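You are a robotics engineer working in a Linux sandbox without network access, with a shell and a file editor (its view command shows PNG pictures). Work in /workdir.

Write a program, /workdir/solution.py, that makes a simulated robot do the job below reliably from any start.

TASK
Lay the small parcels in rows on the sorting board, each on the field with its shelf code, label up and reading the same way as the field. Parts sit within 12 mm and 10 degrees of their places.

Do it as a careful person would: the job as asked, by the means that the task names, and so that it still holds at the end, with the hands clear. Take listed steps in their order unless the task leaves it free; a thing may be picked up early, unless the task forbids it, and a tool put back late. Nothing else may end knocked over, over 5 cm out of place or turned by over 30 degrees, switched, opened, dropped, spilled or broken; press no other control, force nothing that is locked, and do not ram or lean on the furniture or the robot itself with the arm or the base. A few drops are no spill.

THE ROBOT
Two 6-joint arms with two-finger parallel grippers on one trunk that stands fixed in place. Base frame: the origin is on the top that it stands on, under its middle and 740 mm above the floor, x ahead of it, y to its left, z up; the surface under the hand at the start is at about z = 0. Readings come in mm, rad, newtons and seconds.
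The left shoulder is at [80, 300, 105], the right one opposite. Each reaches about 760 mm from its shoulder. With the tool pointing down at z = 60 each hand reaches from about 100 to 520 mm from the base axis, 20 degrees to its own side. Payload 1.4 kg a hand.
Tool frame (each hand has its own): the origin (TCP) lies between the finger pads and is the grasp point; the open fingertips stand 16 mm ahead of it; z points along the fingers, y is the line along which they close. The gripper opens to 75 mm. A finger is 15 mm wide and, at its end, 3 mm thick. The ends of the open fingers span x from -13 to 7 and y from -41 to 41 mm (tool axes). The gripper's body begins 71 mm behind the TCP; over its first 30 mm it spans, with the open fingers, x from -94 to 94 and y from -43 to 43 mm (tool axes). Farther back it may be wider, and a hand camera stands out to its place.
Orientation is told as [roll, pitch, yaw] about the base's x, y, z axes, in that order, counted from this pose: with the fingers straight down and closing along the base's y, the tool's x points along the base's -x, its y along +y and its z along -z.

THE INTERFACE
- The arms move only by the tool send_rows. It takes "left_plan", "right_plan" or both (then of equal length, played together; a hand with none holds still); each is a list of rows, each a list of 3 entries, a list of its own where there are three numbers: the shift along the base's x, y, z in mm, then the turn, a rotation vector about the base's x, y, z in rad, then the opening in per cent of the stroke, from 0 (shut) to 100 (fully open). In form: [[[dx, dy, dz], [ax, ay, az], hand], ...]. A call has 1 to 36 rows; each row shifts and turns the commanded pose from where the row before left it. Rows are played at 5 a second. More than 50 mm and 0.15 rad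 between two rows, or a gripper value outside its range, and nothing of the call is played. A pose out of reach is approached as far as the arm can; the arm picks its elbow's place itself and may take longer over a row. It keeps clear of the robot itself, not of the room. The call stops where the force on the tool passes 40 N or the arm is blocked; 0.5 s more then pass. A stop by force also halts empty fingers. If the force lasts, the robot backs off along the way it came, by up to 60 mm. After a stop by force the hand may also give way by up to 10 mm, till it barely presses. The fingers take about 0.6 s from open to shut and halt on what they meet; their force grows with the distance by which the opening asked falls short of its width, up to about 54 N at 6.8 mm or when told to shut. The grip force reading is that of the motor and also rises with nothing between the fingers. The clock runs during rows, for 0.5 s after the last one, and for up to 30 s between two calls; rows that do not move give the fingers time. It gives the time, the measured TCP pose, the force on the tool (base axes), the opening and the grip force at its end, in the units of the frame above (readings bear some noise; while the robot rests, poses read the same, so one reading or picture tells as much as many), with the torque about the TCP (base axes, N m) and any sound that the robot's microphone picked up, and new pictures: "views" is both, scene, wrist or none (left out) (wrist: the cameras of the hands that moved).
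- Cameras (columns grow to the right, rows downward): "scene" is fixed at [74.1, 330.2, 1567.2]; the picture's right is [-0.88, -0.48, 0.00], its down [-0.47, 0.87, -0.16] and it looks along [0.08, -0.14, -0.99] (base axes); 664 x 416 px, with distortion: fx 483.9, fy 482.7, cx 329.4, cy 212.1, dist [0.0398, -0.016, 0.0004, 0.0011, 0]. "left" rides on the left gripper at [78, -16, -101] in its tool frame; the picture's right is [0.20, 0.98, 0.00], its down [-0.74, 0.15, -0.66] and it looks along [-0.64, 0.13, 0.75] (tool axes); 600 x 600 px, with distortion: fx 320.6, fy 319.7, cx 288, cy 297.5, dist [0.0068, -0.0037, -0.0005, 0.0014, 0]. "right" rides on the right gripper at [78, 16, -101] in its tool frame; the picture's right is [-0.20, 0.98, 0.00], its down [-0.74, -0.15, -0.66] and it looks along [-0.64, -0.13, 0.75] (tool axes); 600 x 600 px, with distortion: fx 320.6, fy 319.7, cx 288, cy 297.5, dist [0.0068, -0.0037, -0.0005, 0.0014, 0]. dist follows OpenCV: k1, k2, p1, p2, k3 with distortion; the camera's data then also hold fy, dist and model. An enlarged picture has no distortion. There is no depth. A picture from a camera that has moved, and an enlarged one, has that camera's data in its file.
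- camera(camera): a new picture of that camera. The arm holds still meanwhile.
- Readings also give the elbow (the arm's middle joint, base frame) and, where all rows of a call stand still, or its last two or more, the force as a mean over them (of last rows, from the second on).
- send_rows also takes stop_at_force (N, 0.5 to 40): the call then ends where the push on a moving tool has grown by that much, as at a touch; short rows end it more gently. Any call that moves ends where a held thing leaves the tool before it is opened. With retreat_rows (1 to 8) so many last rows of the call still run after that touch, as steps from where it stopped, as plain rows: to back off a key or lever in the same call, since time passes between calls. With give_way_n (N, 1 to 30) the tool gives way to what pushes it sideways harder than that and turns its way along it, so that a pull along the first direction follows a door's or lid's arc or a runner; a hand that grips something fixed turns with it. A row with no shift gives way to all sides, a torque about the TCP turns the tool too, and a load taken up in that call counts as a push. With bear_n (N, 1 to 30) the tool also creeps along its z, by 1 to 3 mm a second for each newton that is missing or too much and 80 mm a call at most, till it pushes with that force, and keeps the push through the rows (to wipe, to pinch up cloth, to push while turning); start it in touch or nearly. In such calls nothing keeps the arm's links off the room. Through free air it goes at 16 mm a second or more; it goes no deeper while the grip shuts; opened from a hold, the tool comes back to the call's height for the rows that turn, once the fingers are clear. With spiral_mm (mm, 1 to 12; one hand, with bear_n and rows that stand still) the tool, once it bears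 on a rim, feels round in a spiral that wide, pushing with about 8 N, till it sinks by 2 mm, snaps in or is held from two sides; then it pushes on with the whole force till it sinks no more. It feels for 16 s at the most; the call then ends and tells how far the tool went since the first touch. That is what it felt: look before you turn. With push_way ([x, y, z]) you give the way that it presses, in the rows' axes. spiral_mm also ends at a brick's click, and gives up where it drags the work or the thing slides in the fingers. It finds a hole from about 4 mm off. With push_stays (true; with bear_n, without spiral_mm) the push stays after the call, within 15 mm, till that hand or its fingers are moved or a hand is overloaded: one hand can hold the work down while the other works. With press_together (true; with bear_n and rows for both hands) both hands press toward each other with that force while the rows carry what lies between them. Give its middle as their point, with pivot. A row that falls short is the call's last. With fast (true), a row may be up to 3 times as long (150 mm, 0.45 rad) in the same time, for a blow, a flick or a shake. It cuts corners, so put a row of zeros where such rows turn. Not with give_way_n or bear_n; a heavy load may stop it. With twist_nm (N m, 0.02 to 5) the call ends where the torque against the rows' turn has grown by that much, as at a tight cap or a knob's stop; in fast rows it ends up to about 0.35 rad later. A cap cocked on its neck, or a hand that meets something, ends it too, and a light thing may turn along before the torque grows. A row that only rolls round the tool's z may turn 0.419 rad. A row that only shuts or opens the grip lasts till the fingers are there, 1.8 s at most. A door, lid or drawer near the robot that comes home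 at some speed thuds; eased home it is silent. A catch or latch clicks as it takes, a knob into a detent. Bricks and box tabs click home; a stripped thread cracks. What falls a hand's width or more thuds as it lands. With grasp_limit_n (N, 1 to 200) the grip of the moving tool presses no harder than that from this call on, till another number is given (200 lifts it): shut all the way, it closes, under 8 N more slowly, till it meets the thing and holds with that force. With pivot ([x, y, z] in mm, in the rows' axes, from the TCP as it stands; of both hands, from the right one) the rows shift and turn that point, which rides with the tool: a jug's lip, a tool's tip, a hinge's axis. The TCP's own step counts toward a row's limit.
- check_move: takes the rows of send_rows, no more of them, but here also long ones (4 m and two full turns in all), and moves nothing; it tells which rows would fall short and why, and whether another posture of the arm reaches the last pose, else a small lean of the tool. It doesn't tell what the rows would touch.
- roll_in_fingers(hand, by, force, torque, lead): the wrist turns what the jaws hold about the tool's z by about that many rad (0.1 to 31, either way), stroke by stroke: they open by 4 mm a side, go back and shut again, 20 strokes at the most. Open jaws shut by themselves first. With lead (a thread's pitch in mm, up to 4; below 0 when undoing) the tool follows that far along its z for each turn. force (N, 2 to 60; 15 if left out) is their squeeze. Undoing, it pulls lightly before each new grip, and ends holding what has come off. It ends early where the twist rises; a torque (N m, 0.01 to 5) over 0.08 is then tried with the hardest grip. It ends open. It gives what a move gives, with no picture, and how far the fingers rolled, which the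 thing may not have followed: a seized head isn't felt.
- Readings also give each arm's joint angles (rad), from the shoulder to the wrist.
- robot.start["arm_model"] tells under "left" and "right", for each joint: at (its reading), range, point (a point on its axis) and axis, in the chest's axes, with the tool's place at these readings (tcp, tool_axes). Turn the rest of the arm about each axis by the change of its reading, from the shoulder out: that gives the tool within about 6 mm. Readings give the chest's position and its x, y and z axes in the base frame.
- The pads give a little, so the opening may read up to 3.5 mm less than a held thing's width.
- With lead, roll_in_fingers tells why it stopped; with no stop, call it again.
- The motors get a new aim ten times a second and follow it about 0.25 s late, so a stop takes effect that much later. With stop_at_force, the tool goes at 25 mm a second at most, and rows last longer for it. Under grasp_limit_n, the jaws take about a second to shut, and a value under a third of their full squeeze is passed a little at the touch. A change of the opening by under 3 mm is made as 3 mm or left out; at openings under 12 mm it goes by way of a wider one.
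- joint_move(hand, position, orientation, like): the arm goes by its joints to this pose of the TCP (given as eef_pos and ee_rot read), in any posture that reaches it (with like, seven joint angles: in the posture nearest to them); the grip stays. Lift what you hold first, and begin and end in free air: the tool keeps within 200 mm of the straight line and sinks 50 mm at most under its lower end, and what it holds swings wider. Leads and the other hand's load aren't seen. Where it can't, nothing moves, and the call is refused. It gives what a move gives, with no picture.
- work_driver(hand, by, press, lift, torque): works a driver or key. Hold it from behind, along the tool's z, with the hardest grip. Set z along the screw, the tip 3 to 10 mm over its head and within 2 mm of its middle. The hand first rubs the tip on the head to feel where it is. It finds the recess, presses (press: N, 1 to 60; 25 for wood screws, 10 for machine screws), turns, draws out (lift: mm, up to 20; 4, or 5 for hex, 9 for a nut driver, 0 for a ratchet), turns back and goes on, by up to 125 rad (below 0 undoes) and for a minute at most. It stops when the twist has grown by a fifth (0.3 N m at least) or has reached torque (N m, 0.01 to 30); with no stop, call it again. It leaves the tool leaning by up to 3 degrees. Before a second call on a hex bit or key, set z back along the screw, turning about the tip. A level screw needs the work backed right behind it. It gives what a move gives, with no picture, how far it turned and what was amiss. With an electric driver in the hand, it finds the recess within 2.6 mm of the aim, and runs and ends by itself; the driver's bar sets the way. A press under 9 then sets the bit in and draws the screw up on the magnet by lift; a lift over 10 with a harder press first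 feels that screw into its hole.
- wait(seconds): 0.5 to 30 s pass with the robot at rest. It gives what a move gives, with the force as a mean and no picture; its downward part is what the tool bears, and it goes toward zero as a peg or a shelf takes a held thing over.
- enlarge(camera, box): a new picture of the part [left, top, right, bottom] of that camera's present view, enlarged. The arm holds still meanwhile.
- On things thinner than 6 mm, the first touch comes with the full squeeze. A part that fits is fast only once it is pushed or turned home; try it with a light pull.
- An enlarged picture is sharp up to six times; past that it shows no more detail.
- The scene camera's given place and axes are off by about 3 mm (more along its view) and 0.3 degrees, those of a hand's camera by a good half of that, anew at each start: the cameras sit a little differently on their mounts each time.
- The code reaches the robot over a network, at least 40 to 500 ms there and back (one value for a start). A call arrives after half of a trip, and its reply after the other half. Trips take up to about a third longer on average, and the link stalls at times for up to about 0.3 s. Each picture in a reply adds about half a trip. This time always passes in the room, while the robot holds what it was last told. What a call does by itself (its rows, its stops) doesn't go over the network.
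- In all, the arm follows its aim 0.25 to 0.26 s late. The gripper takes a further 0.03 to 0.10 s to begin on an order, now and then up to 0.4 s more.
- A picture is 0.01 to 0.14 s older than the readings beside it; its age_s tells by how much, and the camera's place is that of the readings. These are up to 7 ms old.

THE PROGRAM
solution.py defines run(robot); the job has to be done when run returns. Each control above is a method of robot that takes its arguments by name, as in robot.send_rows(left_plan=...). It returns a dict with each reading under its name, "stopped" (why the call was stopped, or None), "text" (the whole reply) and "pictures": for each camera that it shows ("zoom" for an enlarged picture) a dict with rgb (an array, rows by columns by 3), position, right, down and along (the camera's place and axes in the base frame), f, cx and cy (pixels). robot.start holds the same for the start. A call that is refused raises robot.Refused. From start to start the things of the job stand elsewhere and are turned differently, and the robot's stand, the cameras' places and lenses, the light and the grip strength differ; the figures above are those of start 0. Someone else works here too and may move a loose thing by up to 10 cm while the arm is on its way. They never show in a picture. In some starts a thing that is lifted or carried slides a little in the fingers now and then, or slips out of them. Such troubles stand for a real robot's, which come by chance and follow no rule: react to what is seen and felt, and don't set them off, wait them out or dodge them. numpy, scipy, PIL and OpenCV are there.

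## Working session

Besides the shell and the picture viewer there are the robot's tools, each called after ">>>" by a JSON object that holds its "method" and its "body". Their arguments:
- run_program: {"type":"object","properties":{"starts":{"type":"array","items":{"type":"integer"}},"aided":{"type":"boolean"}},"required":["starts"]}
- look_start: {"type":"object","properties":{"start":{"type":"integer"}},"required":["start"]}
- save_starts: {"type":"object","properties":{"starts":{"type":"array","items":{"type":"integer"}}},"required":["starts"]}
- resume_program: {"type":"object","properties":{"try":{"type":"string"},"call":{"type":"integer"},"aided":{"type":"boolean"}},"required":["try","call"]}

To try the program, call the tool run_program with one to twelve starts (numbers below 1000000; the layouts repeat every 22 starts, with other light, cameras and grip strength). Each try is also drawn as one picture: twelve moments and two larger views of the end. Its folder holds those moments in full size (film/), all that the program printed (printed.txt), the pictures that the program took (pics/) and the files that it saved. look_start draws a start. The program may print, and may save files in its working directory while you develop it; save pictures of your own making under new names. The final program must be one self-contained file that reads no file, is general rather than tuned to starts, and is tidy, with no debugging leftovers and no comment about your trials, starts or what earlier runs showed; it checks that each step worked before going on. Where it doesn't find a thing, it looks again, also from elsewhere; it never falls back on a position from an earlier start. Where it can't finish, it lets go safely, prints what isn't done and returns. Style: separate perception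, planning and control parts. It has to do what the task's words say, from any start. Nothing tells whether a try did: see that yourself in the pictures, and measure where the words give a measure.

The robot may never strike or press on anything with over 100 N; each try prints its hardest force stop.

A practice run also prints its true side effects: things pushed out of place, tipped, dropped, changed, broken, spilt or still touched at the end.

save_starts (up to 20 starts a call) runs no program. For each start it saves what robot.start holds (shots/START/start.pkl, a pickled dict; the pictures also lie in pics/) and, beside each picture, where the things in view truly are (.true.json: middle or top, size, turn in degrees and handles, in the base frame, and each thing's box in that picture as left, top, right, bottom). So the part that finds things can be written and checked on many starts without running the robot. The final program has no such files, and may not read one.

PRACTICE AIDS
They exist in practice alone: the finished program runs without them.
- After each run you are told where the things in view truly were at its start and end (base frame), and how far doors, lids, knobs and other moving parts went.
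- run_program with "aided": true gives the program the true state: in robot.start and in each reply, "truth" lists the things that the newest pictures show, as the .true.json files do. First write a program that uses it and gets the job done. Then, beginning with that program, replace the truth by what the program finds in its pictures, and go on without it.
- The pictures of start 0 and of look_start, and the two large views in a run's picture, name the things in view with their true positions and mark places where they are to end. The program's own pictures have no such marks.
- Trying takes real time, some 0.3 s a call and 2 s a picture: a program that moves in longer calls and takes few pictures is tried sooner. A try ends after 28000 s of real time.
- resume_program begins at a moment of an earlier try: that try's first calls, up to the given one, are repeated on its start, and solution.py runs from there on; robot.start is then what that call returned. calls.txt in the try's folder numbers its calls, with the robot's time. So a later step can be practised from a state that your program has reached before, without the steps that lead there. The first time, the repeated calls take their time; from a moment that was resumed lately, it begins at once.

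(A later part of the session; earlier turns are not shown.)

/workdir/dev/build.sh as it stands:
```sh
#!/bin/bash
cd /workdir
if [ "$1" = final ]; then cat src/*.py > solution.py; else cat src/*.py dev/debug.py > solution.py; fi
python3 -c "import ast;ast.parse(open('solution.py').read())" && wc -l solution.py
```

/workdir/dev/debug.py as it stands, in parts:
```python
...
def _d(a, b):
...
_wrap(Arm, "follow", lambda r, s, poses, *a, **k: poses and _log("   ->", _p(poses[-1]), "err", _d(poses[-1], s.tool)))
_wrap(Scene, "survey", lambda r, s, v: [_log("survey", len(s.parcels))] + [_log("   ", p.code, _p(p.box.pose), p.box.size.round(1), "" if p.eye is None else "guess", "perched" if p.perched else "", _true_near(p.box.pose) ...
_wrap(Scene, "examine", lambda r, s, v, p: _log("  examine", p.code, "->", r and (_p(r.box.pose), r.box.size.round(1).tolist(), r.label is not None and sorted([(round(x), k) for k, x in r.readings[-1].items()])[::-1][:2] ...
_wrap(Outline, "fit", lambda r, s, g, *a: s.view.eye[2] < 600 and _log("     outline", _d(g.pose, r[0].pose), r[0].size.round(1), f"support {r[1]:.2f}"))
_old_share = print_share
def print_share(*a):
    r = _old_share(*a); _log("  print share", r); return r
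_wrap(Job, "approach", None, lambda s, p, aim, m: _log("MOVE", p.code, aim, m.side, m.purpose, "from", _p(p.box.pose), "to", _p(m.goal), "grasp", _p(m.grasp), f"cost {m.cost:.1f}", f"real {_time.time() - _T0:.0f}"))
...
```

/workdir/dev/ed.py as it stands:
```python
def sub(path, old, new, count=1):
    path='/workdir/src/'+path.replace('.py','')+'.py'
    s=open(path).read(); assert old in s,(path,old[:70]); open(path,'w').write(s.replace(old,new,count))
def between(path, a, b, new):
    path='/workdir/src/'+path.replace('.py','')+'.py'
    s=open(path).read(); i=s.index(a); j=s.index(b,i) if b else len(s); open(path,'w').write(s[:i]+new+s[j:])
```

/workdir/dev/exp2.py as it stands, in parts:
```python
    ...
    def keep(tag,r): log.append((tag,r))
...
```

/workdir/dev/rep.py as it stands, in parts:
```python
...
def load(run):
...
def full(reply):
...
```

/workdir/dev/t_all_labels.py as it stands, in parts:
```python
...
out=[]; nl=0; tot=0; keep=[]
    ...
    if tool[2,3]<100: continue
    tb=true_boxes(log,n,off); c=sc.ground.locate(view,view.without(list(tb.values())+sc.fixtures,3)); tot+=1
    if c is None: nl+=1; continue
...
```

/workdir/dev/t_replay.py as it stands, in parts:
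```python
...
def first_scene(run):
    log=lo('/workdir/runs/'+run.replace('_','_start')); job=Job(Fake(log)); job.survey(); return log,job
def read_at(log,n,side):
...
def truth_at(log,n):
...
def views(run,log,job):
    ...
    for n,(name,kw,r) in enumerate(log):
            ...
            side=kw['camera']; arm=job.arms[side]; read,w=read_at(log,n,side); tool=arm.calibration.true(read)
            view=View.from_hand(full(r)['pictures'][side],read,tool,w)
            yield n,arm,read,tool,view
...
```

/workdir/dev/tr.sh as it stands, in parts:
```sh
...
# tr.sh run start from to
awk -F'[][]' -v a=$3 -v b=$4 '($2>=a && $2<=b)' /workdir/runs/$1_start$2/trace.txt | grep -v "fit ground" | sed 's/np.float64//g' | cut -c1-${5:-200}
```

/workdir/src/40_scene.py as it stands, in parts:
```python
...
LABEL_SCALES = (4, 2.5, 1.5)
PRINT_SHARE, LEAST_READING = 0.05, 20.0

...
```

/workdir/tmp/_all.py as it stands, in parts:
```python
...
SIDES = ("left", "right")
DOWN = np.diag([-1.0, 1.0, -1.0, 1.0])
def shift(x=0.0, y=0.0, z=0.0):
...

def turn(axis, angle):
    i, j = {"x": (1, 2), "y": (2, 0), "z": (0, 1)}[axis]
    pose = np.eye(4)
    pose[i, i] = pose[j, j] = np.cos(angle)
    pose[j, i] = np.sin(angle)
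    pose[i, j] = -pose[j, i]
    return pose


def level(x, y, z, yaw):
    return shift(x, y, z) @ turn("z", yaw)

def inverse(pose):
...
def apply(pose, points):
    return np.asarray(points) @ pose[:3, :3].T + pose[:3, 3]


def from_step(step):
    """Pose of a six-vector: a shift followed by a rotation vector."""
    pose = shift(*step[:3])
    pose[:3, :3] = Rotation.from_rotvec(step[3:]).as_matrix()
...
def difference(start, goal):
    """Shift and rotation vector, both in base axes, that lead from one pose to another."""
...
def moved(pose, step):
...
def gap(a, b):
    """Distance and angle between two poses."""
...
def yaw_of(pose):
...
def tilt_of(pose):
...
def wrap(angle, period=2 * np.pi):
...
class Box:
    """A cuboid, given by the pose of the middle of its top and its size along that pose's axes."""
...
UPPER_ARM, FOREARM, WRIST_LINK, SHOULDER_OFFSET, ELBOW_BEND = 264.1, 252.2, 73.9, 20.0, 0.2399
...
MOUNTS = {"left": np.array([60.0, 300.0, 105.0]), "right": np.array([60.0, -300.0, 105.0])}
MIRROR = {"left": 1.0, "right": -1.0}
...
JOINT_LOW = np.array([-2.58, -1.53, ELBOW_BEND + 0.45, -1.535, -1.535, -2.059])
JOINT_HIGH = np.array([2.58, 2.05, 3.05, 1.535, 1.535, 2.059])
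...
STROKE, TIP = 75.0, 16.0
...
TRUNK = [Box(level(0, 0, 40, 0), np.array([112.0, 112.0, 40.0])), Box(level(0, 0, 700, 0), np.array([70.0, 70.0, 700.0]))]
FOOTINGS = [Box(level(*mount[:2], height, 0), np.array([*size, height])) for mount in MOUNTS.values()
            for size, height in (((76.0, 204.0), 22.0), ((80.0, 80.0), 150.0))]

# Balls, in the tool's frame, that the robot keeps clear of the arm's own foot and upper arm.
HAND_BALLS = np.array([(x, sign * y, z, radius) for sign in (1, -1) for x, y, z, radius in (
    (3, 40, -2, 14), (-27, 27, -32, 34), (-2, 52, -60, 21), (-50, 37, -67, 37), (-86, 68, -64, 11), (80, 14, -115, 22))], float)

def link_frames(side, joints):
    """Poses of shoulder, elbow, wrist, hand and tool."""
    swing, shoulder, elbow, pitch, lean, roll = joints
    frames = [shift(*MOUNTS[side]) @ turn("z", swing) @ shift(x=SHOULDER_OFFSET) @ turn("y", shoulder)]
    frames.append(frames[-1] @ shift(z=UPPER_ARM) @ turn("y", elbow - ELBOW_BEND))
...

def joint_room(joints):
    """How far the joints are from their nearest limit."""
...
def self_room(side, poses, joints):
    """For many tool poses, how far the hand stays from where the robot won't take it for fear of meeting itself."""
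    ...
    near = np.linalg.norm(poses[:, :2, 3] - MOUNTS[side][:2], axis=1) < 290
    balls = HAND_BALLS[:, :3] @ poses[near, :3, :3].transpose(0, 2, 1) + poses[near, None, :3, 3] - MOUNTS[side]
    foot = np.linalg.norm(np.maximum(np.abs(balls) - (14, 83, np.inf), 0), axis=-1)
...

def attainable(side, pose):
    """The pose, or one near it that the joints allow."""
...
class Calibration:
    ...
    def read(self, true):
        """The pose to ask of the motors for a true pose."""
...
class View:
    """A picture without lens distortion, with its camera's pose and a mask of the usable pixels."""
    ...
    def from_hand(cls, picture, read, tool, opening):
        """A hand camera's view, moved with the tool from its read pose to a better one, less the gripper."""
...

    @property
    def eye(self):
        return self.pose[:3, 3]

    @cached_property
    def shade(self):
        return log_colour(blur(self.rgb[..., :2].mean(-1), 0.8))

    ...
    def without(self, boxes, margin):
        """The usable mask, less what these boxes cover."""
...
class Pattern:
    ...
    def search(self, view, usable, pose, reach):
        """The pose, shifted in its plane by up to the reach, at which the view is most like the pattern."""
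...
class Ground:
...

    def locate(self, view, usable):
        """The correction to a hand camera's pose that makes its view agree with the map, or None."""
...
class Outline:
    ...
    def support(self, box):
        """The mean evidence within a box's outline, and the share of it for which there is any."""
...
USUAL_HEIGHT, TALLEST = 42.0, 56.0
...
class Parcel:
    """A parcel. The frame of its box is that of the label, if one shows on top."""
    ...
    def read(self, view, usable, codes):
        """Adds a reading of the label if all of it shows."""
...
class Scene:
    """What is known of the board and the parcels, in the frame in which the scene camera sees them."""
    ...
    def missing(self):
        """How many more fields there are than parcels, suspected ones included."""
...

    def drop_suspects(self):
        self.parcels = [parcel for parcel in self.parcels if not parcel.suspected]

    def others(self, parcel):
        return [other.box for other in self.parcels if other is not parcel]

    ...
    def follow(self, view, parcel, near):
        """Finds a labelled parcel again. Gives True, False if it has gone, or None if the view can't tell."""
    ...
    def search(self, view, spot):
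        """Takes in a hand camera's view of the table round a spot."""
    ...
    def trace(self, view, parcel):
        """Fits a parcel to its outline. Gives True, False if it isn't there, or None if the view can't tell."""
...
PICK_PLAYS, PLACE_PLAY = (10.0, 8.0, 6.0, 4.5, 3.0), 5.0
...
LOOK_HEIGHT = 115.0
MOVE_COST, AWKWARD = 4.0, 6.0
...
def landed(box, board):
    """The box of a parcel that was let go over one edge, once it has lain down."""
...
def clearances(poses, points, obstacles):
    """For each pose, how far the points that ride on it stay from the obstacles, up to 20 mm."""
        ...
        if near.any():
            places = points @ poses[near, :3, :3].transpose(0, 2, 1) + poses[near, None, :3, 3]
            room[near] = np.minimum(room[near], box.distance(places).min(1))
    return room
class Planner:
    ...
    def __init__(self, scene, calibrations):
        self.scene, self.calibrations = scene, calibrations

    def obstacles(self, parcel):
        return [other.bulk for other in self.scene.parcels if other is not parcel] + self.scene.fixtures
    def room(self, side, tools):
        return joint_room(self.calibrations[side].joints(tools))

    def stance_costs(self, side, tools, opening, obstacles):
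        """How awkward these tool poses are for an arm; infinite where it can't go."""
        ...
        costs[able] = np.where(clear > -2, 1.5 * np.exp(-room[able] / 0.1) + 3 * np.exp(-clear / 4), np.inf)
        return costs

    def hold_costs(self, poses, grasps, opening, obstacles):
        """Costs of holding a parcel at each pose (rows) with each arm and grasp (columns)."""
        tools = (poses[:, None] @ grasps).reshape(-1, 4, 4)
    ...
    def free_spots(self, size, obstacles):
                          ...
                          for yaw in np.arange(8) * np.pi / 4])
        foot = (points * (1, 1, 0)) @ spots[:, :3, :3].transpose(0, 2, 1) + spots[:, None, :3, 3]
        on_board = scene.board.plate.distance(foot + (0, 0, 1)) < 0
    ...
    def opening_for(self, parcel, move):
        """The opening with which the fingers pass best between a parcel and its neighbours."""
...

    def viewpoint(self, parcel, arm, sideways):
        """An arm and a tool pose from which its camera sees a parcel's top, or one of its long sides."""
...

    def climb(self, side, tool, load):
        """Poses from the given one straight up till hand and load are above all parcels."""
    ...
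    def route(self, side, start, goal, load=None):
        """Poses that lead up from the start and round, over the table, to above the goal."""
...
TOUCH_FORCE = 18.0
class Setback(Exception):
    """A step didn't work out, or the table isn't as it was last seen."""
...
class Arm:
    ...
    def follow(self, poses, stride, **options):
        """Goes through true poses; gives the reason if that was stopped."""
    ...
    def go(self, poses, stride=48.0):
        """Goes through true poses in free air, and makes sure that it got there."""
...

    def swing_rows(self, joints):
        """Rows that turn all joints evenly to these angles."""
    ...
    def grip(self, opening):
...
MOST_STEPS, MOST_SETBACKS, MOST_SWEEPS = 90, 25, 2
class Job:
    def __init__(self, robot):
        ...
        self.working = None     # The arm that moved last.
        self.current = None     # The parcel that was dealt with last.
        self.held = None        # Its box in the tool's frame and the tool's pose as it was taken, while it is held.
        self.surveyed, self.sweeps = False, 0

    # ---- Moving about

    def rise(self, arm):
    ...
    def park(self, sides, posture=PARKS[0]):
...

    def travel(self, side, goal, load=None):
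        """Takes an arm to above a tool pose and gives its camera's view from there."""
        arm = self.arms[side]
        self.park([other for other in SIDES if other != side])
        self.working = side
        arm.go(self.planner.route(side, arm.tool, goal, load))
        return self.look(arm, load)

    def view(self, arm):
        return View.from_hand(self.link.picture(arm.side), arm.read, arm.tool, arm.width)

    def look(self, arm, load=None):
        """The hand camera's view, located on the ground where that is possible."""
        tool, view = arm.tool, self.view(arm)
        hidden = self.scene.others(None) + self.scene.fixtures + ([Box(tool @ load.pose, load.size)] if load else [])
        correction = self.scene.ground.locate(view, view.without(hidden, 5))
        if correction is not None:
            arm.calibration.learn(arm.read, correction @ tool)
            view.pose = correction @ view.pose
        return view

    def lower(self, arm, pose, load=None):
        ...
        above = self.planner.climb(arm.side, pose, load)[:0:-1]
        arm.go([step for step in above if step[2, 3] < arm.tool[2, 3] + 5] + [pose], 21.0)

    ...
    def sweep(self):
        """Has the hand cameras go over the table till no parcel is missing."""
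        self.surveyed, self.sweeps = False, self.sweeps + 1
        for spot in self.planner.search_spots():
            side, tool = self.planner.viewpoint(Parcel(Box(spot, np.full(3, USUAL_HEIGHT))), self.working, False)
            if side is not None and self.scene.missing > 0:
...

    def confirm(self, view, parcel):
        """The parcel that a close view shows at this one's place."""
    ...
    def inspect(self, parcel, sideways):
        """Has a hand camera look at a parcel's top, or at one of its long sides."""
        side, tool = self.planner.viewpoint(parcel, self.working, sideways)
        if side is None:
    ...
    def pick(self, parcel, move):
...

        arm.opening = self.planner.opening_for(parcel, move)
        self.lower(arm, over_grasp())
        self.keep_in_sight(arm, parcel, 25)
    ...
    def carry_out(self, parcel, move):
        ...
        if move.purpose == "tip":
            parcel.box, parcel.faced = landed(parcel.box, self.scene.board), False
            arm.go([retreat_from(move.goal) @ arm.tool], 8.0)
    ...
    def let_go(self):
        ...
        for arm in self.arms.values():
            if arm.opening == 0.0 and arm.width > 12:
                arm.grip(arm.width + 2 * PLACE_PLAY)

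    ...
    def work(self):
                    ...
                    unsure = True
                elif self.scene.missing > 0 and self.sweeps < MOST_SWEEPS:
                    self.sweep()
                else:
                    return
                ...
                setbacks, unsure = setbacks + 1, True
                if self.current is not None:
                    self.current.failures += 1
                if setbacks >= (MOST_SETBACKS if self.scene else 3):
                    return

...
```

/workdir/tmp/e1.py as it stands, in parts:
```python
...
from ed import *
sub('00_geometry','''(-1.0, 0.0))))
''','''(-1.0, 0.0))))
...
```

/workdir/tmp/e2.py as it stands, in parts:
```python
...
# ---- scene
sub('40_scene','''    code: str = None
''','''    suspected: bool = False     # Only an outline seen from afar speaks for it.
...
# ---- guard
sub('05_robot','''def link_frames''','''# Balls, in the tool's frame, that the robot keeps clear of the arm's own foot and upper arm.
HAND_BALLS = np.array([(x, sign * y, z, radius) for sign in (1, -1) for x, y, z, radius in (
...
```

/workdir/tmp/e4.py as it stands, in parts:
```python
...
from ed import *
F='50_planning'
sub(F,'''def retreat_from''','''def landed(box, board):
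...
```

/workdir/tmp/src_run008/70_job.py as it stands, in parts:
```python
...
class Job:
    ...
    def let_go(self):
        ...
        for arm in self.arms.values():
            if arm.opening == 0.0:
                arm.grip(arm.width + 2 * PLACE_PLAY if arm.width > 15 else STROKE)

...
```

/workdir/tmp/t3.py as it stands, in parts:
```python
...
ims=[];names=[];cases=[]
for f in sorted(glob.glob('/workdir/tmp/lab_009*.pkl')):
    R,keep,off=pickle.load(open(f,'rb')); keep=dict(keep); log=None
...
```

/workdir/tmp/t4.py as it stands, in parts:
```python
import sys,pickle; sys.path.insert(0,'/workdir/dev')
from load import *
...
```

```bash
cd /workdir; cat > tmp/e3.py <<'E'
import sys; sys.path.insert(0,'/workdir/dev')
from ed import *
between('05_robot','''
# Balls,''','''

def link_frames''','''# Balls, in the left tool's frame, that the robot keeps clear of the arm's own foot and upper arm.
HAND_BALLS = np.array([(84, -19, -119, 21), (71, -18, -107, 21)] + [(x, sign * y, z, radius) for sign in (1, -1) for x, y, z, radius in (
    (3, 40, -2, 14), (-27, 27, -32, 34), (-2, 52, -60, 21), (-50, 37, -67, 37), (-86, 68, -64, 11))], float)
''')
sub('05_robot','balls = HAND_BALLS[:, :3] @ poses','balls = HAND_BALLS[:, :3] * (1, MIRROR[side], 1) @ poses')
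# ---- planner
sub('50_planning','''        self.scene, self.calibrations = scene, calibrations
''','''        self.scene, self.calibrations = scene, calibrations
        self.barred = {side: [] for side in SIDES}      # Tool poses that the robot wouldn't go to.
''')
sub('50_planning','''        return joint_room(self.calibrations[side].joints(tools))
''','''        """How far tool poses are from what an arm can't do, in rad of a joint or the like."""
        calibration = self.calibrations[side]
        joints = calibration.joints(tools)
        room = np.minimum(joint_room(joints), (self_room(side, calibration.offset(tools), joints) - 4) / 150)
        for pose in self.barred[side]:
            alike = (tools[:, :3, :3] * pose[:3, :3]).sum((1, 2)) > 2.97
            room[alike & (np.linalg.norm((tools - pose)[:, :3, 3] * (1, 1, 0.3), axis=1) < 20)] = -1.0
        return room
''')
E
python3 tmp/e3.py; python3 tmp/t4.py; cat dev/t_plan2.py
```

```text
bound [-10.1  -7.1  -5.   -2.   -0.1   2.1   4.6   5.5   6.9 100. ]
real [-2.1 -2.  -1.9 -1.5 -1.  -0.5  0.6  0.8  0.8  0.9]
free [ -7.9  -5.1  -2.1   7.1  36.7  71.6  96.7 100.  100.  100. ]
import sys; sys.path.insert(0,'/workdir/dev')
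from load import *
import json,types
CODES=[f'{a}-{b}' for a in (8,11) for b in range(1,7)]
def things(st):
    import glob
    out=[t for t in json.load(open(f'/workdir/shots/{st}/pics/000_scene.true.json'))['things'] if 'parcel' in t['name']]
    return out
SIZES=[(52,108,50),(50,104,42),(46,88,54),(54,100,36),(48,110,46),(52,92,40),(48,98,33),(54,106,45),(46,102,38),(50,86,48),(52,96,31),(47,94,43)]
LEFT={0,2,4,6,7,10}
def make(st,flip=0):
    tr=things(st); ps=[]
    for t in tr:
        k=int(np.argmin([np.abs(np.array(s)-t['size']).sum() for s in SIZES])); t['k']=k
    yl=min(t['centre'][1] for t in tr if t['k'] in LEFT); yr=max(t['centre'][1] for t in tr if t['k'] not in LEFT)
    yc=(yl+yr)/2
    fields={c:level(240+140*(k//6),yc-177.5+71*(k%6),5,np.pi/2) for k,c in enumerate(CODES)}
    mid=level(319,yc,5,np.pi/2)
    b=Board(Box(mid,np.array([440,290,5.])),Box(mid@shift(y=150,z=17),np.array([440,14,22.])),fields)
    sc=Scene(b); sc.ground=types.SimpleNamespace(table=Box(level(200,yc,0,0),np.array([600,1200,40.])))
    for t in tr:
        w,l,h=SIZES[t['k']]
        if t['tilt']: p=Parcel(Box(level(*t['centre'][:2],w,np.radians(np.random.RandomState(st+t['k']).uniform(-25,25)+90+180*flip)),np.array([h,l,w],float)),faced=True)
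        else: p=Parcel(Box(level(*t['centre'][:2],h,np.radians(t['yaw'])),np.array([w,l,h],float)),label=1,code=CODES[t['k']])
        p.k=t['k']; sc.parcels.append(p)
    return sc,yc
if __name__=='__main__':
  for st in map(int,sys.argv[1:]):
    sc,yc=make(st,st%2); pl=Planner(sc,{s:Calibration(s) for s in SIDES}); arm=None; cur=None; out=[]; t0=time.time()
    for n in range(40):
        pend=[p for p in sc.parcels if not sc.is_placed(p)]
        c=pl.next_move([p for p in pend if p is cur and (p.label is None or all(q.label is not None for q in pend))],arm) or pl.next_move(pend,arm) or pl.clearing_move(pend,arm)
        if c is None: break
        p,aim,m=c
        cur,arm=p,m.side
        if aim=='clear': p.failures+=1; cur=None
        out.append(f"{CODES[p.k]}{m.side[0].upper()}{m.purpose[0]}{np.degrees(tilt_of(m.grasp@DOWN)):.0f}/{m.cost:.0f}")
        if m.purpose=='tip':
            p.box=landed(Box(m.goal,p.box.size),sc.board); p.label=1; p.code=CODES[p.k]
        else: p.box.pose=m.goal
    print(st,'yc',yc,len(sc.parcels),'moves',len(out),'left',[(CODES[p.k],p.box.pose[:2,3].round(),round(np.degrees(yaw_of(p.box.pose)))) for p in sc.parcels if not sc.is_placed(p)],'t %.0f'%(time.time()-t0),' '.join(out),flush=True)
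```

```bash
cd /workdir; cat > tmp/e4.py <<'E'
import sys; sys.path.insert(0,'/workdir/dev')
from ed import *
between('00_geometry','def turn','def level','''def turn(axis, angle):
    """The pose, or the poses, turned about an axis."""
    i, j = {"x": (1, 2), "y": (2, 0), "z": (0, 1)}[axis]
    pose = np.zeros(np.shape(angle) + (4, 4)) + np.eye(4)
    pose[..., i, i] = pose[..., j, j] = np.cos(angle)
    pose[..., j, i] = np.sin(angle)
    pose[..., i, j] = -pose[..., j, i]
    return pose


''')
sub('00_geometry','''    return np.asarray(points) @ pose[:3, :3].T + pose[:3, 3]
''','''    return np.asarray(points) @ pose[:3, :3].T + pose[:3, 3]


def apply_each(poses, points):
    return points @ poses[:, :3, :3].transpose(0, 2, 1) + poses[:, None, :3, 3]
''')
sub('05_robot','swing, shoulder, elbow, pitch, lean, roll = joints\n','swing, shoulder, elbow, pitch, lean, roll = joints.T\n')
between('05_robot','def joint_room','def attainable','''def joint_room(side, joints):
    """How far each posture is from the joints' limits and from where the robot holds the hand off itself."""
    room, folded = np.minimum(joints - JOINT_LOW, JOINT_HIGH - joints).min(-1), joints[:, 2] > 1.95
    if folded.any():
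        shoulder, *_, tool = link_frames(side, joints[folded])
        balls = apply_each(tool, HAND_BALLS[:, :3] * (1, MIRROR[side], 1))
        foot = Box(level(*MOUNTS[side][:2], 52, 0), np.array([28.0, 166.0, 200.0])).distance(balls) - 20
        balls = (balls - shoulder[:, None, :3, 3]) @ shoulder[:, :3, :3]
        balls[..., 2] -= np.clip(balls[..., 2], 0, UPPER_ARM)
        clear = (np.minimum(foot, np.linalg.norm(balls, axis=-1) - 41) - HAND_BALLS[:, 3]).min(1)
        room[folded] = np.minimum(room[folded], (clear - 4) / 150)
    return room


''')
sub('50_planning','''        self.barred = {side: [] for side in SIDES}      # Tool poses that the robot wouldn't go to.
''','''        self.failed = {side: [] for side in SIDES}      # Tool poses at which something didn't work out.
''')
between('50_planning','''        """How far tool poses are from what''','''    def stance_costs''','''        return joint_room(side, self.calibrations[side].joints(tools))

''')
sub('50_planning','''            places = points @ poses[near, :3, :3].transpose(0, 2, 1) + poses[near, None, :3, 3]
            room[near] = np.minimum(room[near], box.distance(places).min(1))''','''            room[near] = np.minimum(room[near], box.distance(apply_each(poses[near], points)).min(1))''')
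sub('50_planning','''foot = (points * (1, 1, 0)) @ spots[:, :3, :3].transpose(0, 2, 1) + spots[:, None, :3, 3]''','''foot = apply_each(spots, points * (1, 1, 0))''')
sub('50_planning','''np.inf)
        return costs

    def hold_costs''','''np.inf)
        for pose in self.failed[side]:
            alike = (tools[:, :3, :3] * pose[:3, :3]).sum((1, 2)) > 2.9
            costs[alike & (np.linalg.norm((tools - pose)[:, :3, 3], axis=1) < 30)] += AWKWARD
        return costs

    def hold_costs''')
between('50_planning','    def viewpoint','    def climb','''    def viewpoint(self, parcel, sides, sideways):
        """One of these arms, the first if it will do, and a tool pose to see a parcel's top or long side from."""
        box, obstacles, best = parcel.box, self.obstacles(parcel), (np.inf, None, None)
        for side, heading, back in itertools.product(sides, np.arange(16) * np.pi / 8, (0, 40, 80, 130)):
            tool = level(*box.pose[:2, 3], LOOK_HEIGHT, yaw_of(box.pose) + heading) @ shift(x=-back) @ DOWN
            tool = self.reachable(side, tool)
            cost = self.stance_costs(side, shift(z=-20) @ tool[None], STROKE, obstacles)[0] + 2.0 * (side != sides[0])
            cost += 4 * tilt_of(tool @ DOWN) + abs(back - (80 if sideways else 0)) / 60
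            if sideways:
                eye = apply(tool, (78, 0, -101))
                face = apply(box.pose, (np.sign(-np.cos(heading)) * box.size[0] / 2, 0, -0.6 * box.size[2]))
                hidden = clearances(np.eye(4)[None], np.linspace(face, eye, 20)[1:], obstacles)[0]
                cost += 6 * np.sin(heading) ** 2 + 4 * np.exp(-max(hidden, -5) / 6)
            else:
                cost += 1.5 * np.cos(heading) ** 2
            best = min(best, (cost, side, tool), key=lambda option: option[0])
        return best[1:]

    def bearing_poses(self, side):
        """Tool poses from which an arm's camera sees the board, whose print can't be mistaken as the checks can."""
        spots = [pose[:2, 3] - MOUNTS[side][:2] for pose in self.scene.board.fields.values()]
        spots = sorted((spot for spot in spots if np.linalg.norm(spot) > 230), key=lambda spot: abs(np.linalg.norm(spot) - 290))
        middle = self.scene.board.plate.pose[:2, 3] - MOUNTS[side][:2]
        for spot in spots[:3]:
            swing = np.arctan2(*spot[::-1])
            roll = np.clip(wrap(np.arctan2(*(middle - spot)[::-1]) - swing), -1.4, 1.4)
            yield self.reachable(side, level(*(MOUNTS[side][:2] + spot), LOOK_HEIGHT + 15, swing + roll) @ DOWN)

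    def reachable(self, side, tool):
        """The pose, with the fingers leaned from the shoulder or toward it as little as it takes to get there."""
        x, y = tool[:2, 3] - MOUNTS[side][:2]
        axis, leans = np.array([y, -x, 0.0]) / np.hypot(x, y), 0.035 * np.array(sorted(range(-10, 20), key=abs))
        options = np.tile(tool, (len(leans), 1, 1))
        options[:, :3, :3] = Rotation.from_rotvec(leans[:, None] * axis).as_matrix() @ tool[:3, :3]
        return options[np.argmax(np.minimum(self.room(side, options), 0.04))]

''')
# ---- ground
between('20_table','    def locate',None,'''    def locate(self, view, usable, reach):
        """The correction to a hand camera's pose, within a reach, that makes its view agree with the map, or None."""
        ahead = view.pose[:2, 2] / max(np.linalg.norm(view.pose[:2, 2]), 0.5)
        pattern, pose = self.pattern(np.r_[view.eye[:2] + 110 * ahead, 0.0])
        for yaw in (None, 0.0, -0.08, 0.08):
            start = pose if yaw is None else pattern.search(view, usable, pose @ turn("z", yaw), reach)
            fit = pattern.fit(view, usable, start, (20, 20, 10, 0.08, 0.08, 0.08), (5, 3, 1.5))
            distance, angle = gap(pose, fit.pose)
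            if fit.doubt is None:
                break
            if fit.agreement > 0.66 and np.all(fit.doubt < (1, 1, 1.5, 0.015, 0.015, 0.01)) and distance < reach and angle < 0.1 + reach / 400:
                return pose @ inverse(fit.pose)
        return None


''')
# ---- control
between('60_control','    def go(','    def swing_rows','''    def go(self, poses, stride=48.0, slack=35.0):
        """Goes through true poses in free air, and makes sure that it got there."""
        stopped = self.follow(poses, stride)
        if stopped or gap(self.tool, poses[-1])[0] > slack:
            if not stopped:
                self.ease_off(poses[-1])
            raise Setback(f"the {self.side} arm didn't get through" + (f" ({stopped})" if stopped else ""))

    def feel_to(self, poses):
        """Goes slowly through true poses where it may meet something. Gives by how much it falls short."""
        stopped = self.follow(poses, 6.0, stop_at_force=TOUCH_FORCE)
        if 3.5 < gap(self.tool, poses[-1])[0] < 12:
            stopped = self.follow(poses[-1:], 6.0, stop_at_force=TOUCH_FORCE)
        short = gap(self.tool, poses[-1])[0]
        if short > 12 and not stopped:
            self.ease_off(poses[-1])
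        return short

    def ease_off(self, aim):
        """Takes back the part of a move that something has kept the soft arm from making."""
        self.follow([moved(self.tool, difference(aim, self.tool))], 21.0)

''')
# ---- job
sub('70_job','''        self.current = None     # The parcel that was dealt with last.
''','''        self.target = None      # The pose that its tool was to go to.
        self.current = None     # The parcel that was dealt with last.
''')
between('70_job','    def travel','    def view','''    def travel(self, side, goal, load=None):
        """Takes an arm to above a tool pose and gives its camera's view from there."""
        arm = self.arms[side]
        self.park([other for other in SIDES if other != side])
        self.working, self.target = side, goal
        if not arm.calibration.samples:
            self.take_bearings(arm)
        arm.go(self.planner.route(side, arm.tool, goal, load))
        return self.look(arm, load)

    def take_bearings(self, arm):
        """Finds out over the board by how much an arm's readings are off."""
        for tool in self.planner.bearing_poses(arm.side):
            arm.go(self.planner.route(arm.side, arm.tool, tool))
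            self.look(arm)
            if arm.calibration.samples:
                return
        raise Setback(f"the {arm.side} camera doesn't find the board")

''')
sub('70_job','self.scene.ground.locate(view, view.without(hidden, 5))','self.scene.ground.locate(view, view.without(hidden, 5), 28 if arm.calibration.samples else 50)')
sub('70_job','''+ [pose], 21.0)''','''+ [pose], 21.0, 14.0)''')
sub('70_job','''        self.surveyed, self.sweeps = False, self.sweeps + 1
''','''        self.surveyed, self.sweeps = False, self.sweeps + 1
''')
between('70_job','''            side, tool = self.planner.viewpoint(Parcel(Box(spot''','    def confirm','''            side, tool = self.planner.viewpoint(Parcel(Box(spot, np.full(3, USUAL_HEIGHT))), self.sides, False)
            if side is not None and self.scene.missing > 0:
                self.scene.search(self.travel(side, tool), spot)

''')
sub('70_job','self.planner.viewpoint(parcel, self.working, sideways)','self.planner.viewpoint(parcel, self.sides, sideways)')
sub('70_job','''    # ---- Moving about
''','''    @property
    def sides(self):
        """The arms, first the one that is at work."""
        return sorted(SIDES, key=lambda side: side != self.working)

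    # ---- Moving about
''')
sub('70_job','''        arm.opening = self.planner.opening_for(parcel, move)
''','''        arm.opening, self.target = self.planner.opening_for(parcel, move), box.pose @ move.grasp
''')
sub('70_job','parcel.box, parcel.faced = landed(parcel.box, self.scene.board), False','parcel.box = landed(parcel.box, self.scene.board)')
sub('70_job','''            if arm.opening == 0.0 and arm.width > 12:
                arm.grip(arm.width + 2 * PLACE_PLAY)''','''            if arm.opening == 0.0:
                arm.grip(max(arm.width, 10) + 2 * PLACE_PLAY)''')
sub('70_job','''                elif self.scene.missing > 0 and self.sweeps < MOST_SWEEPS:
                    self.sweep()
''','''                elif self.scene.drop_suspects() > 0 and self.sweeps < MOST_SWEEPS:
                    self.sweep()
''')
sub('70_job','''                if self.current is not None:
                    self.current.failures += 1
''','''                if self.current is not None:
                    self.current.failures += 1
                    self.planner.failed[self.working].append(self.target)
''')
sub('40_scene','''    def drop_suspects(self):
        self.parcels = [parcel for parcel in self.parcels if not parcel.suspected]
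''','''    def drop_suspects(self):
        """Keeps only the parcels that are certain, and gives how many are then missing."""
        self.parcels = [parcel for parcel in self.parcels if not parcel.suspected]
        return self.missing
''')
E
python3 tmp/e4.py; sed -i 's/sc.ground.locate(view,view.without(list(tb.values())+sc.fixtures,3))/sc.ground.locate(view,view.without(list(tb.values())+sc.fixtures,3),30)/' dev/t_all_labels.py
(python3 dev/t_plan2.py 0 1 2 3 4 5 6 7 8 9 > tmp/p1.txt &  python3 dev/t_plan2.py 10 11 12 13 14 15 16 17 18 19 > tmp/p2.txt; wait); cut -c1-330 tmp/p1.txt tmp/p2.txt
```

```text
0 yc 139.5 12 moves 18 left [] t 13 8-4Rt0/5 11-2Lt0/6 11-5Lp0/4 8-4Lp0/4 11-6Rr0/12 11-6Lp10/7 8-6Rr0/10 8-6Lp10/5 8-5Lr0/9 8-5Lp0/4 11-1Lr0/9 11-1Lp10/4 11-2Lp0/4 11-4Lp0/4 8-1Lp0/5 8-3Lp10/5 11-3Rp20/8 8-2Rp0/5
1 yc -61.0 12 moves 21 left [] t 12 8-4Rt0/5 11-2Lt10/7 11-2Lr0/9 11-2Rp0/5 11-1Lr0/10 11-1Rp0/5 8-1Lr0/10 8-1Rp0/5 11-3Rr0/10 11-3Rp0/4 8-2Rr10/11 8-2Rp10/5 11-6Rp30/7 8-6Rp10/4 8-3Lp0/5 8-4Lp0/5 11-5Lr0/10 11-5Lp0/5 11-4Rr0/12 11-4Rp0/4 8-5Lp10/6
2 yc -184.0 12 moves 18 left [] t 12 8-4Rt0/5 11-2Rt0/5 11-2Rp0/4 11-1Rp12/10 8-1Lr0/10 8-1Rp0/5 11-3Rr30/12 11-3Rp0/5 8-2Rr0/11 8-2Rp0/5 8-3Lr10/11 8-3Rp0/5 11-4Rp10/6 11-6Rp10/4 8-4Rp0/5 8-6Rp10/5 11-5Lp20/7 8-5Lp0/5
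3 yc 155.5 12 moves 22 left [] t 19 8-4Rt0/5 11-2Lt0/6 11-6Rr0/9 11-6Lp0/5 11-5Lr10/10 11-5Lp0/5 8-6Rr0/10 8-6Lp10/5 8-5Lr10/11 8-5Lp0/5 8-2Lp40/13 8-1Lp0/6 8-4Lc10/6 11-2Lr0/9 11-2Lp0/4 11-4Lr0/10 11-4Lp0/4 11-3Rr10/11 11-3Lp0/5 11-1Lp10/5 8-3Lp0/4 8-4Lp10/5
4 yc -160.0 12 moves 18 left [] t 12 8-4Rt0/5 11-2Rt0/5 11-2Rp0/4 11-1Rp0/5 8-2Rp0/4 8-1Lr10/11 8-1Rp0/5 11-3Rr20/11 11-3Rp0/4 8-3Lr10/10 8-3Rp0/5 11-4Rp0/5 8-4Rp0/5 11-5Lr0/10 11-5Rp0/5 11-6Rp10/5 8-6Rp0/4 8-5Lp0/5
5 yc 220.5 12 moves 21 left [] t 14 8-4Rt10/6 11-2Lt0/5 11-4Lp0/4 8-4Lp0/4 8-5Lp10/7 11-6Rr0/9 11-6Lp0/4 11-5Lr21/17 11-5Lp0/5 8-6Rr0/11 8-6Lp0/5 11-3Rr0/10 11-3Lp0/5 11-2Lr10/9 11-2Lp0/4 8-3Lr30/12 8-3Lp0/4 11-1Lr0/10 11-1Lp0/5 8-1Lp10/4 8-2Rp0/5
6 yc -174.5 12 moves 18 left [] t 12 8-4Rt0/5 11-2Rt0/6 11-2Rp0/4 11-1Rp0/5 8-2Rp0/5 8-1Lr0/11 8-1Rp0/5 11-3Rr20/11 11-3Rp0/5 8-3Lr20/12 8-3Rp10/5 11-5Lr0/10 11-5Rp0/5 11-4Rp10/7 11-6Rp10/4 8-4Rp0/5 8-6Rp0/4 8-5Lp0/5
7 yc -158.5 12 moves 20 left [] t 12 8-4Rt0/5 11-2Rt0/6 11-2Rp0/4 8-2Rp0/4 11-1Lr0/10 11-1Rp0/5 8-1Lr0/11 8-1Rp10/6 11-3Rr30/12 11-3Rp0/4 8-3Lr0/10 8-3Rp0/5 11-4Rp10/7 8-6Rp0/4 8-4Lp10/6 11-5Lr0/10 11-5Rp0/5 11-6Rr0/10 11-6Rp10/5 8-5Lp0/5
8 yc 147.5 12 moves 19 left [] t 13 8-4Rt0/5 11-2Lt10/7 8-4Lp0/4 8-5Lp20/8 11-6Rr10/13 11-6Lp0/8 11-5Lr10/9 11-5Lp0/4 8-6Rr0/10 8-6Lp0/6 11-1Lr10/9 11-1Rp0/5 8-2Rp0/4 11-2Lp0/5 11-4Lp0/5 11-3Rr0/10 11-3Lp0/5 8-1Lp0/7 8-3Lp20/7
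9 yc 36.5 12 moves 20 left [] t 13 8-4Rt0/5 11-2Lt10/7 11-6Rr10/10 11-6Lp0/4 11-1Lr0/9 11-1Rp0/5 8-6Rr0/9 8-6Lp0/5 8-5Lr0/9 8-5Lp0/4 11-5Lp10/8 8-3Lp10/5 8-4Lp10/5 11-4Rr10/11 11-4Lp10/5 11-3Rr0/10 11-3Rp0/5 11-2Lp20/6 8-1Lp0/4 8-2Rp0/5
10 yc -165.5 12 moves 18 left [] t 13 8-4Rt0/5 11-2Rt0/5 11-2Rp0/4 11-3Rp30/8 8-2Rp0/4 11-1Lr0/10 11-1Rp0/5 8-1Lr10/11 8-1Rp0/5 11-4Rr0/9 11-4Rp0/4 8-3Lr10/10 8-3Rp0/5 11-6Rp10/4 8-4Rp0/5 8-6Rp0/4 11-5Lp10/6 8-5Lp0/5
11 yc -177.5 12 moves 19 left [] t 14 8-4Rt0/5 11-2Rt0/6 11-2Rp0/5 8-2Rp10/7 8-3Rp30/7 11-1Lr0/10 11-1Rp0/5 8-1Lr0/11 8-1Rp0/5 11-3Rp14/12 8-6Rp0/5 8-4Lp10/6 11-4Rr0/10 11-4Rp0/4 11-5Lr10/10 11-5Rp0/5 11-6Rr0/10 11-6Rp10/5 8-5Lp0/5
12 yc 234.5 12 moves 19 left [] t 13 8-4Rt10/6 11-2Lt0/7 11-2Lp0/5 11-3Lp0/5 11-4Lp20/5 8-4Lp0/6 8-6Lp20/6 11-6Lr10/9 11-6Lp0/4 11-5Lr40/17 11-5Lp0/5 8-5Lr20/11 8-5Lp10/5 8-3Lr0/9 8-3Lp0/4 8-1Lr10/9 8-1Rp0/5 8-2Rp0/6 11-1Lp0/5
13 yc -170.0 12 moves 17 left [] t 10 8-4Rt0/5 11-2Lt10/6 11-2Rp10/5 11-1Rp10/5 11-3Rp10/5 8-2Rp0/5 8-1Lr0/11 8-1Rp0/5 8-3Lr0/10 8-3Rp0/5 11-4Rp0/7 8-6Rp0/4 8-4Lp10/6 11-5Lr10/10 11-5Rp0/5 11-6Rp17/12 8-5Lp0/5
14 yc 133.5 12 moves 17 left [] t 11 8-4Rt0/5 11-2Lt0/6 8-4Lp0/4 8-5Lp20/8 11-6Rr0/9 11-6Lp0/5 8-6Rr0/10 8-6Lp0/6 11-1Lp10/5 11-2Lp0/4 11-4Lp10/7 11-5Lp0/5 11-3Rr0/10 11-3Lp0/5 8-1Lp0/4 8-3Lp0/4 8-2Rp0/6
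15 yc 26.5 12 moves 19 left [] t 12 8-4Rt0/5 11-2Lt21/13 11-2Lp20/8 8-1Lp20/6 11-6Rr0/9 11-6Lp0/4 11-1Lr0/11 11-1Rp0/5 11-5Lr0/10 11-5Lp0/4 8-6Rr0/10 8-6Lp0/4 8-5Lr0/10 8-5Rp10/5 8-2Rp0/5 8-3Lp10/5 8-4Lp0/5 11-3Rp0/5 11-4Rp20/5
16 yc -57.5 12 moves 20 left [] t 11 8-4Rt0/5 11-2Lt0/6 11-2Rp0/5 8-2Rp0/4 11-1Lr0/10 11-1Rp10/5 11-6Rr0/10 11-6Lp0/5 8-1Lr0/10 8-1Rp0/5 11-3Rr0/12 11-3Lp20/7 11-5Lr0/10 11-5Rp10/5 11-4Rr10/12 11-4Rp10/5 8-4Rp0/4 8-6Rp0/4 8-3Lp0/5 8-5Lp0/4
17 yc -168.0 12 moves 18 left [] t 11 8-4Rt0/5 11-2Rt0/6 11-2Rp0/4 11-1Rp0/6 11-3Rp20/6 8-2Rp0/5 8-1Lr0/11 8-1Rp0/6 11-4Rr10/11 11-4Rp0/4 8-3Rr40/25 8-3Rp0/4 8-6Rp0/4 8-4Lp10/6 11-5Lr10/10 11-5Rp0/5 11-6Rp10/4 8-5Lp0/5
18 yc -137.0 12 moves 17 left [] t 11 8-4Rt0/5 11-2Rt10/6 11-2Rp0/4 11-3Rp0/5 8-2Rp0/4 11-1Lr0/10 11-1Rp0/5 8-1Lr0/11 8-1Rp0/6 11-6Rr10/10 11-6Lp10/5 8-3Lp20/15 11-5Lp10/5 8-4Lp0/5 8-5Lp0/5 11-4Rp0/5 8-6Rp0/4
19 yc 129.0 12 moves 20 left [] t 15 8-4Rt0/5 11-2Lt0/6 11-5Lp0/4 8-5Lp0/4 11-6Rr0/9 11-6Lp0/5 8-6Rr0/11 8-6Lp0/6 8-1Lp0/4 8-2Rp0/5 8-4Rc0/6 11-2Lr0/10 11-2Lp0/4 11-4Lp10/6 11-3Rr0/11 11-3Lp0/5 8-3Lr20/11 8-3Lp0/4 11-1Lp10/5 8-4Rp10/6
```

```bash
cd /workdir; cat > tmp/e5.py <<'E'
import sys; sys.path.insert(0,'/workdir/dev')
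from ed import *
sub('60_control','''        """Takes back the part of a move that something has kept the soft arm from making."""
        self.follow([moved(self.tool, difference(aim, self.tool))], 21.0)
''','''        """Takes back the part of a move that something below has kept the soft arm from making."""
        if self.tool[2, 3] > aim[2, 3] + 8:
            self.follow([moved(self.tool, difference(aim, self.tool))], 21.0)
''')
s=open('/workdir/dev/debug.py').read()
s=s.replace('''_d(g.pose, r[0].pose), r[0].size.round(1), f"support {r[1]:.2f}"))''','''_d(g.pose, r.pose), r.size.round(1), "support", np.round(s.support(r), 2)))''')
s=s.replace('''"perched" if p.perched else "", _true_near''','''"perched" if p.perched else "", "suspected" if p.suspected else "", _true_near''')
open('/workdir/dev/debug.py','w').write(s)
E
python3 tmp/e5.py; cat > tmp/t5.py <<'E'
import sys; sys.path.insert(0,'/workdir/dev')
from t_replay import *
import pickle,glob
for f in sorted(glob.glob('/workdir/tmp/lab_009*.pkl')):
    run=f.split('lab_')[1][:-4]; R,keep,off=pickle.load(open(f,'rb')); keep=dict(keep); d='/workdir/runs/'+run.replace('_','_start'); log=lo(d)
    L=open(d+'/trace.txt').read().split('\n'); sc=Scene.__new__(Scene); sc.parcels=[]; sc.fixtures=TRUNK+FOOTINGS
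    for i,l in enumerate(L):
        m=re.match(r"\[(\d+)\]   examine None -> \('\(([-\d.]+),([-\d.]+),([-\d.]+) y([-\d.]+).*\[([\d., ]+)\], False\) true (\S+) .* (t\d+)",l)
        if m and int(m[1]) in keep:
            n=int(m[1]); side=log[n][1]['camera']; read,w=read_at(log,n,side); view=View.from_hand(full(log[n][2])['pictures'][side],read,read,w); view.pose=keep[n]
            box=Box(level(*map(float,m.group(2,3,4)),np.radians(float(m[5]))),np.array(eval(m[6])))
            top=print_share(view,view.usable,box.pose,0.55*box.size[:2]); s=''
            if 'print share' in L[i+1]:
                if apply(inverse(box.pose), view.eye)[0] < 0: box.pose = box.pose @ turn("z", np.pi)
                face = box.pose @ shift(x=box.size[0] / 2, z=-box.size[2] / 2) @ turn("y", np.pi / 2)
                s=f"side {print_share(view,view.usable,face,(0.6 * box.size[2], 0.7 * box.size[1])):.3f} was {float(L[i+1].split()[-1]):.3f}"
            if s or top>0.01: print(run,n,m[7],m[8],f'top {top:.3f}',s)
E
python3 tmp/t5.py
```

```text
009_1 14 11-2 t90 top 0.000 side 0.000 was 0.001
009_1 33 8-4 t90 top 0.000 side 0.165 was 0.166
009_10 13 11-2 t90 top 0.000 side 0.000 was 0.019
009_10 30 8-4 t90 top 0.000 side 0.154 was 0.158
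009_11 89 8-4 t90 top 0.000 side 0.151 was 0.155
009_12 14 11-2 t90 top 0.000 side 0.152 was 0.159
009_12 30 8-4 t90 top 0.000 side 0.173 was 0.182
009_15 12 11-2 t90 top 0.004 side 0.001 was 0.048
009_15 28 11-2 t180 top 0.000 side 0.061 was 0.059
009_15 44 11-2 t90 top 0.031 side 0.009 was 0.078
009_15 58 11-2 t180 top 0.017 
009_15 60 11-2 t180 top 0.005 side 0.001 was 0.014
009_15 62 11-2 t180 top 0.040 
009_15 88 8-4 t90 top 0.000 side 0.008 was 0.013
009_15 114 8-4 t90 top 0.000 side 0.001 was 0.002
009_15 140 11-2 t90 top 0.000 side 0.009 was 0.018
009_15 157 8-4 t90 top 0.000 side 0.000 was 0.000
009_15 173 11-6 t0 top 0.160 side 0.000 was 0.000
009_2 14 11-2 t90 top 0.000 side 0.000 was 0.003
009_2 31 8-4 t90 top 0.000 side 0.000 was 0.000
009_2 53 8-4 t90 top 0.000 side 0.127 was 0.135
009_22 14 11-2 t90 top 0.000 side 0.110 was 0.109
009_22 30 8-4 t90 top 0.000 side 0.131 was 0.141
009_22 45 8-4 t0 top 0.109 
009_22 194 8-5 t39 top 0.000 side 0.058 was 0.074
009_22 196 8-5 t39 top 0.043 
009_22 212 8-5 t90 top 0.000 side 0.000 was 0.000
009_22 233 8-5 t90 top 0.000 side 0.000 was 0.002
009_5 14 11-2 t90 top 0.000 side 0.142 was 0.146
009_5 30 8-4 t90 top 0.000 side 0.148 was 0.156
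```

```bash
cd /workdir; sed -i 's/PRINT_SHARE, LEAST_READING = 0.05, 20.0/PRINT_SHARE, LEAST_READING = 0.075, 20.0/' src/40_scene.py; dev/build.sh; python3 -m pyflakes solution.py 2>/dev/null | head; cat > tmp/t6.py <<'E'
import sys; sys.path.insert(0,'/workdir/dev')
from t_replay import *
for run in ('009_1','009_2','009_5','009_10','009_11','009_12','009_15','009_22'):
    log,job=first_scene(run); sc=job.scene; tr=truth_at(log,14)
    print(run,len(sc.parcels),[(p.box.pose[:2,3].round().tolist(),min((round(np.linalg.norm(np.array(t['centre'][:2])-p.box.pose[:2,3])),k) for k,t in tr.items())) for p in sc.parcels if p.label is None])
    print('   ',[[ (t[:3,3].round().tolist(),round(np.degrees(yaw_of(t@DOWN))),round(np.degrees(tilt_of(t@DOWN)))) for t in job.planner.bearing_poses(s)][:1] for s in SIDES])
E
python3 tmp/t6.py
```

```text
2179 solution.py
009_1 12 [([170.0, 210.0], (7, '11-2')), ([331.0, -322.0], (3, '8-4'))]
    [[([236.0, 40.0, 130.0], -54, 0)], [([236.0, -102.0, 130.0], 24, 0)]]
009_2 12 [([214.0, 96.0], (3, '11-2')), ([428.0, -456.0], (1, '8-4'))]
    [[([236.0, 9.0, 130.0], -66, 0)], [([236.0, -62.0, 130.0], -27, 0)]]
009_5 12 [([246.0, 488.0], (5, '11-2')), ([425.0, -60.0], (3, '8-4'))]
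    [[([233.0, 55.0, 130.0], 25, 0)], [([233.0, 55.0, 130.0], 66, 4)]]
009_10 12 [([141.0, 104.0], (15, '11-2')), ([361.0, -441.0], (15, '8-4'))]
    [[([224.0, 7.0, 130.0], -66, 0)], [([223.0, -65.0, 130.0], -25, 0)]]
009_11 12 [([110.0, 75.0], (12, '11-2')), ([349.0, -446.0], (12, '8-4'))]
    [[([227.0, 0.0, 130.0], -66, 0)], [([227.0, -71.0, 130.0], -26, 0)]]
009_12 12 [([135.0, 486.0], (9, '11-2')), ([428.0, -39.0], (5, '8-4'))]
    [[([239.0, 59.0, 130.0], 27, 0)], [([239.0, 59.0, 130.0], 66, 6)]]
009_15 12 [([183.0, 280.0], (5, '11-2')), ([379.0, -232.0], (4, '8-4')), ([196.0, -498.0], (10, '11-6'))]
    [[([236.0, 64.0, 130.0], -24, 0)], [([235.0, -78.0, 130.0], 53, 0)]]
009_22 12 [([259.0, 385.0], (2, '11-2')), ([352.0, -156.0], (7, '8-4'))]
    [[([234.0, 92.0, 130.0], 24, 0)], [([234.0, -51.0, 130.0], 66, 0)]]
```

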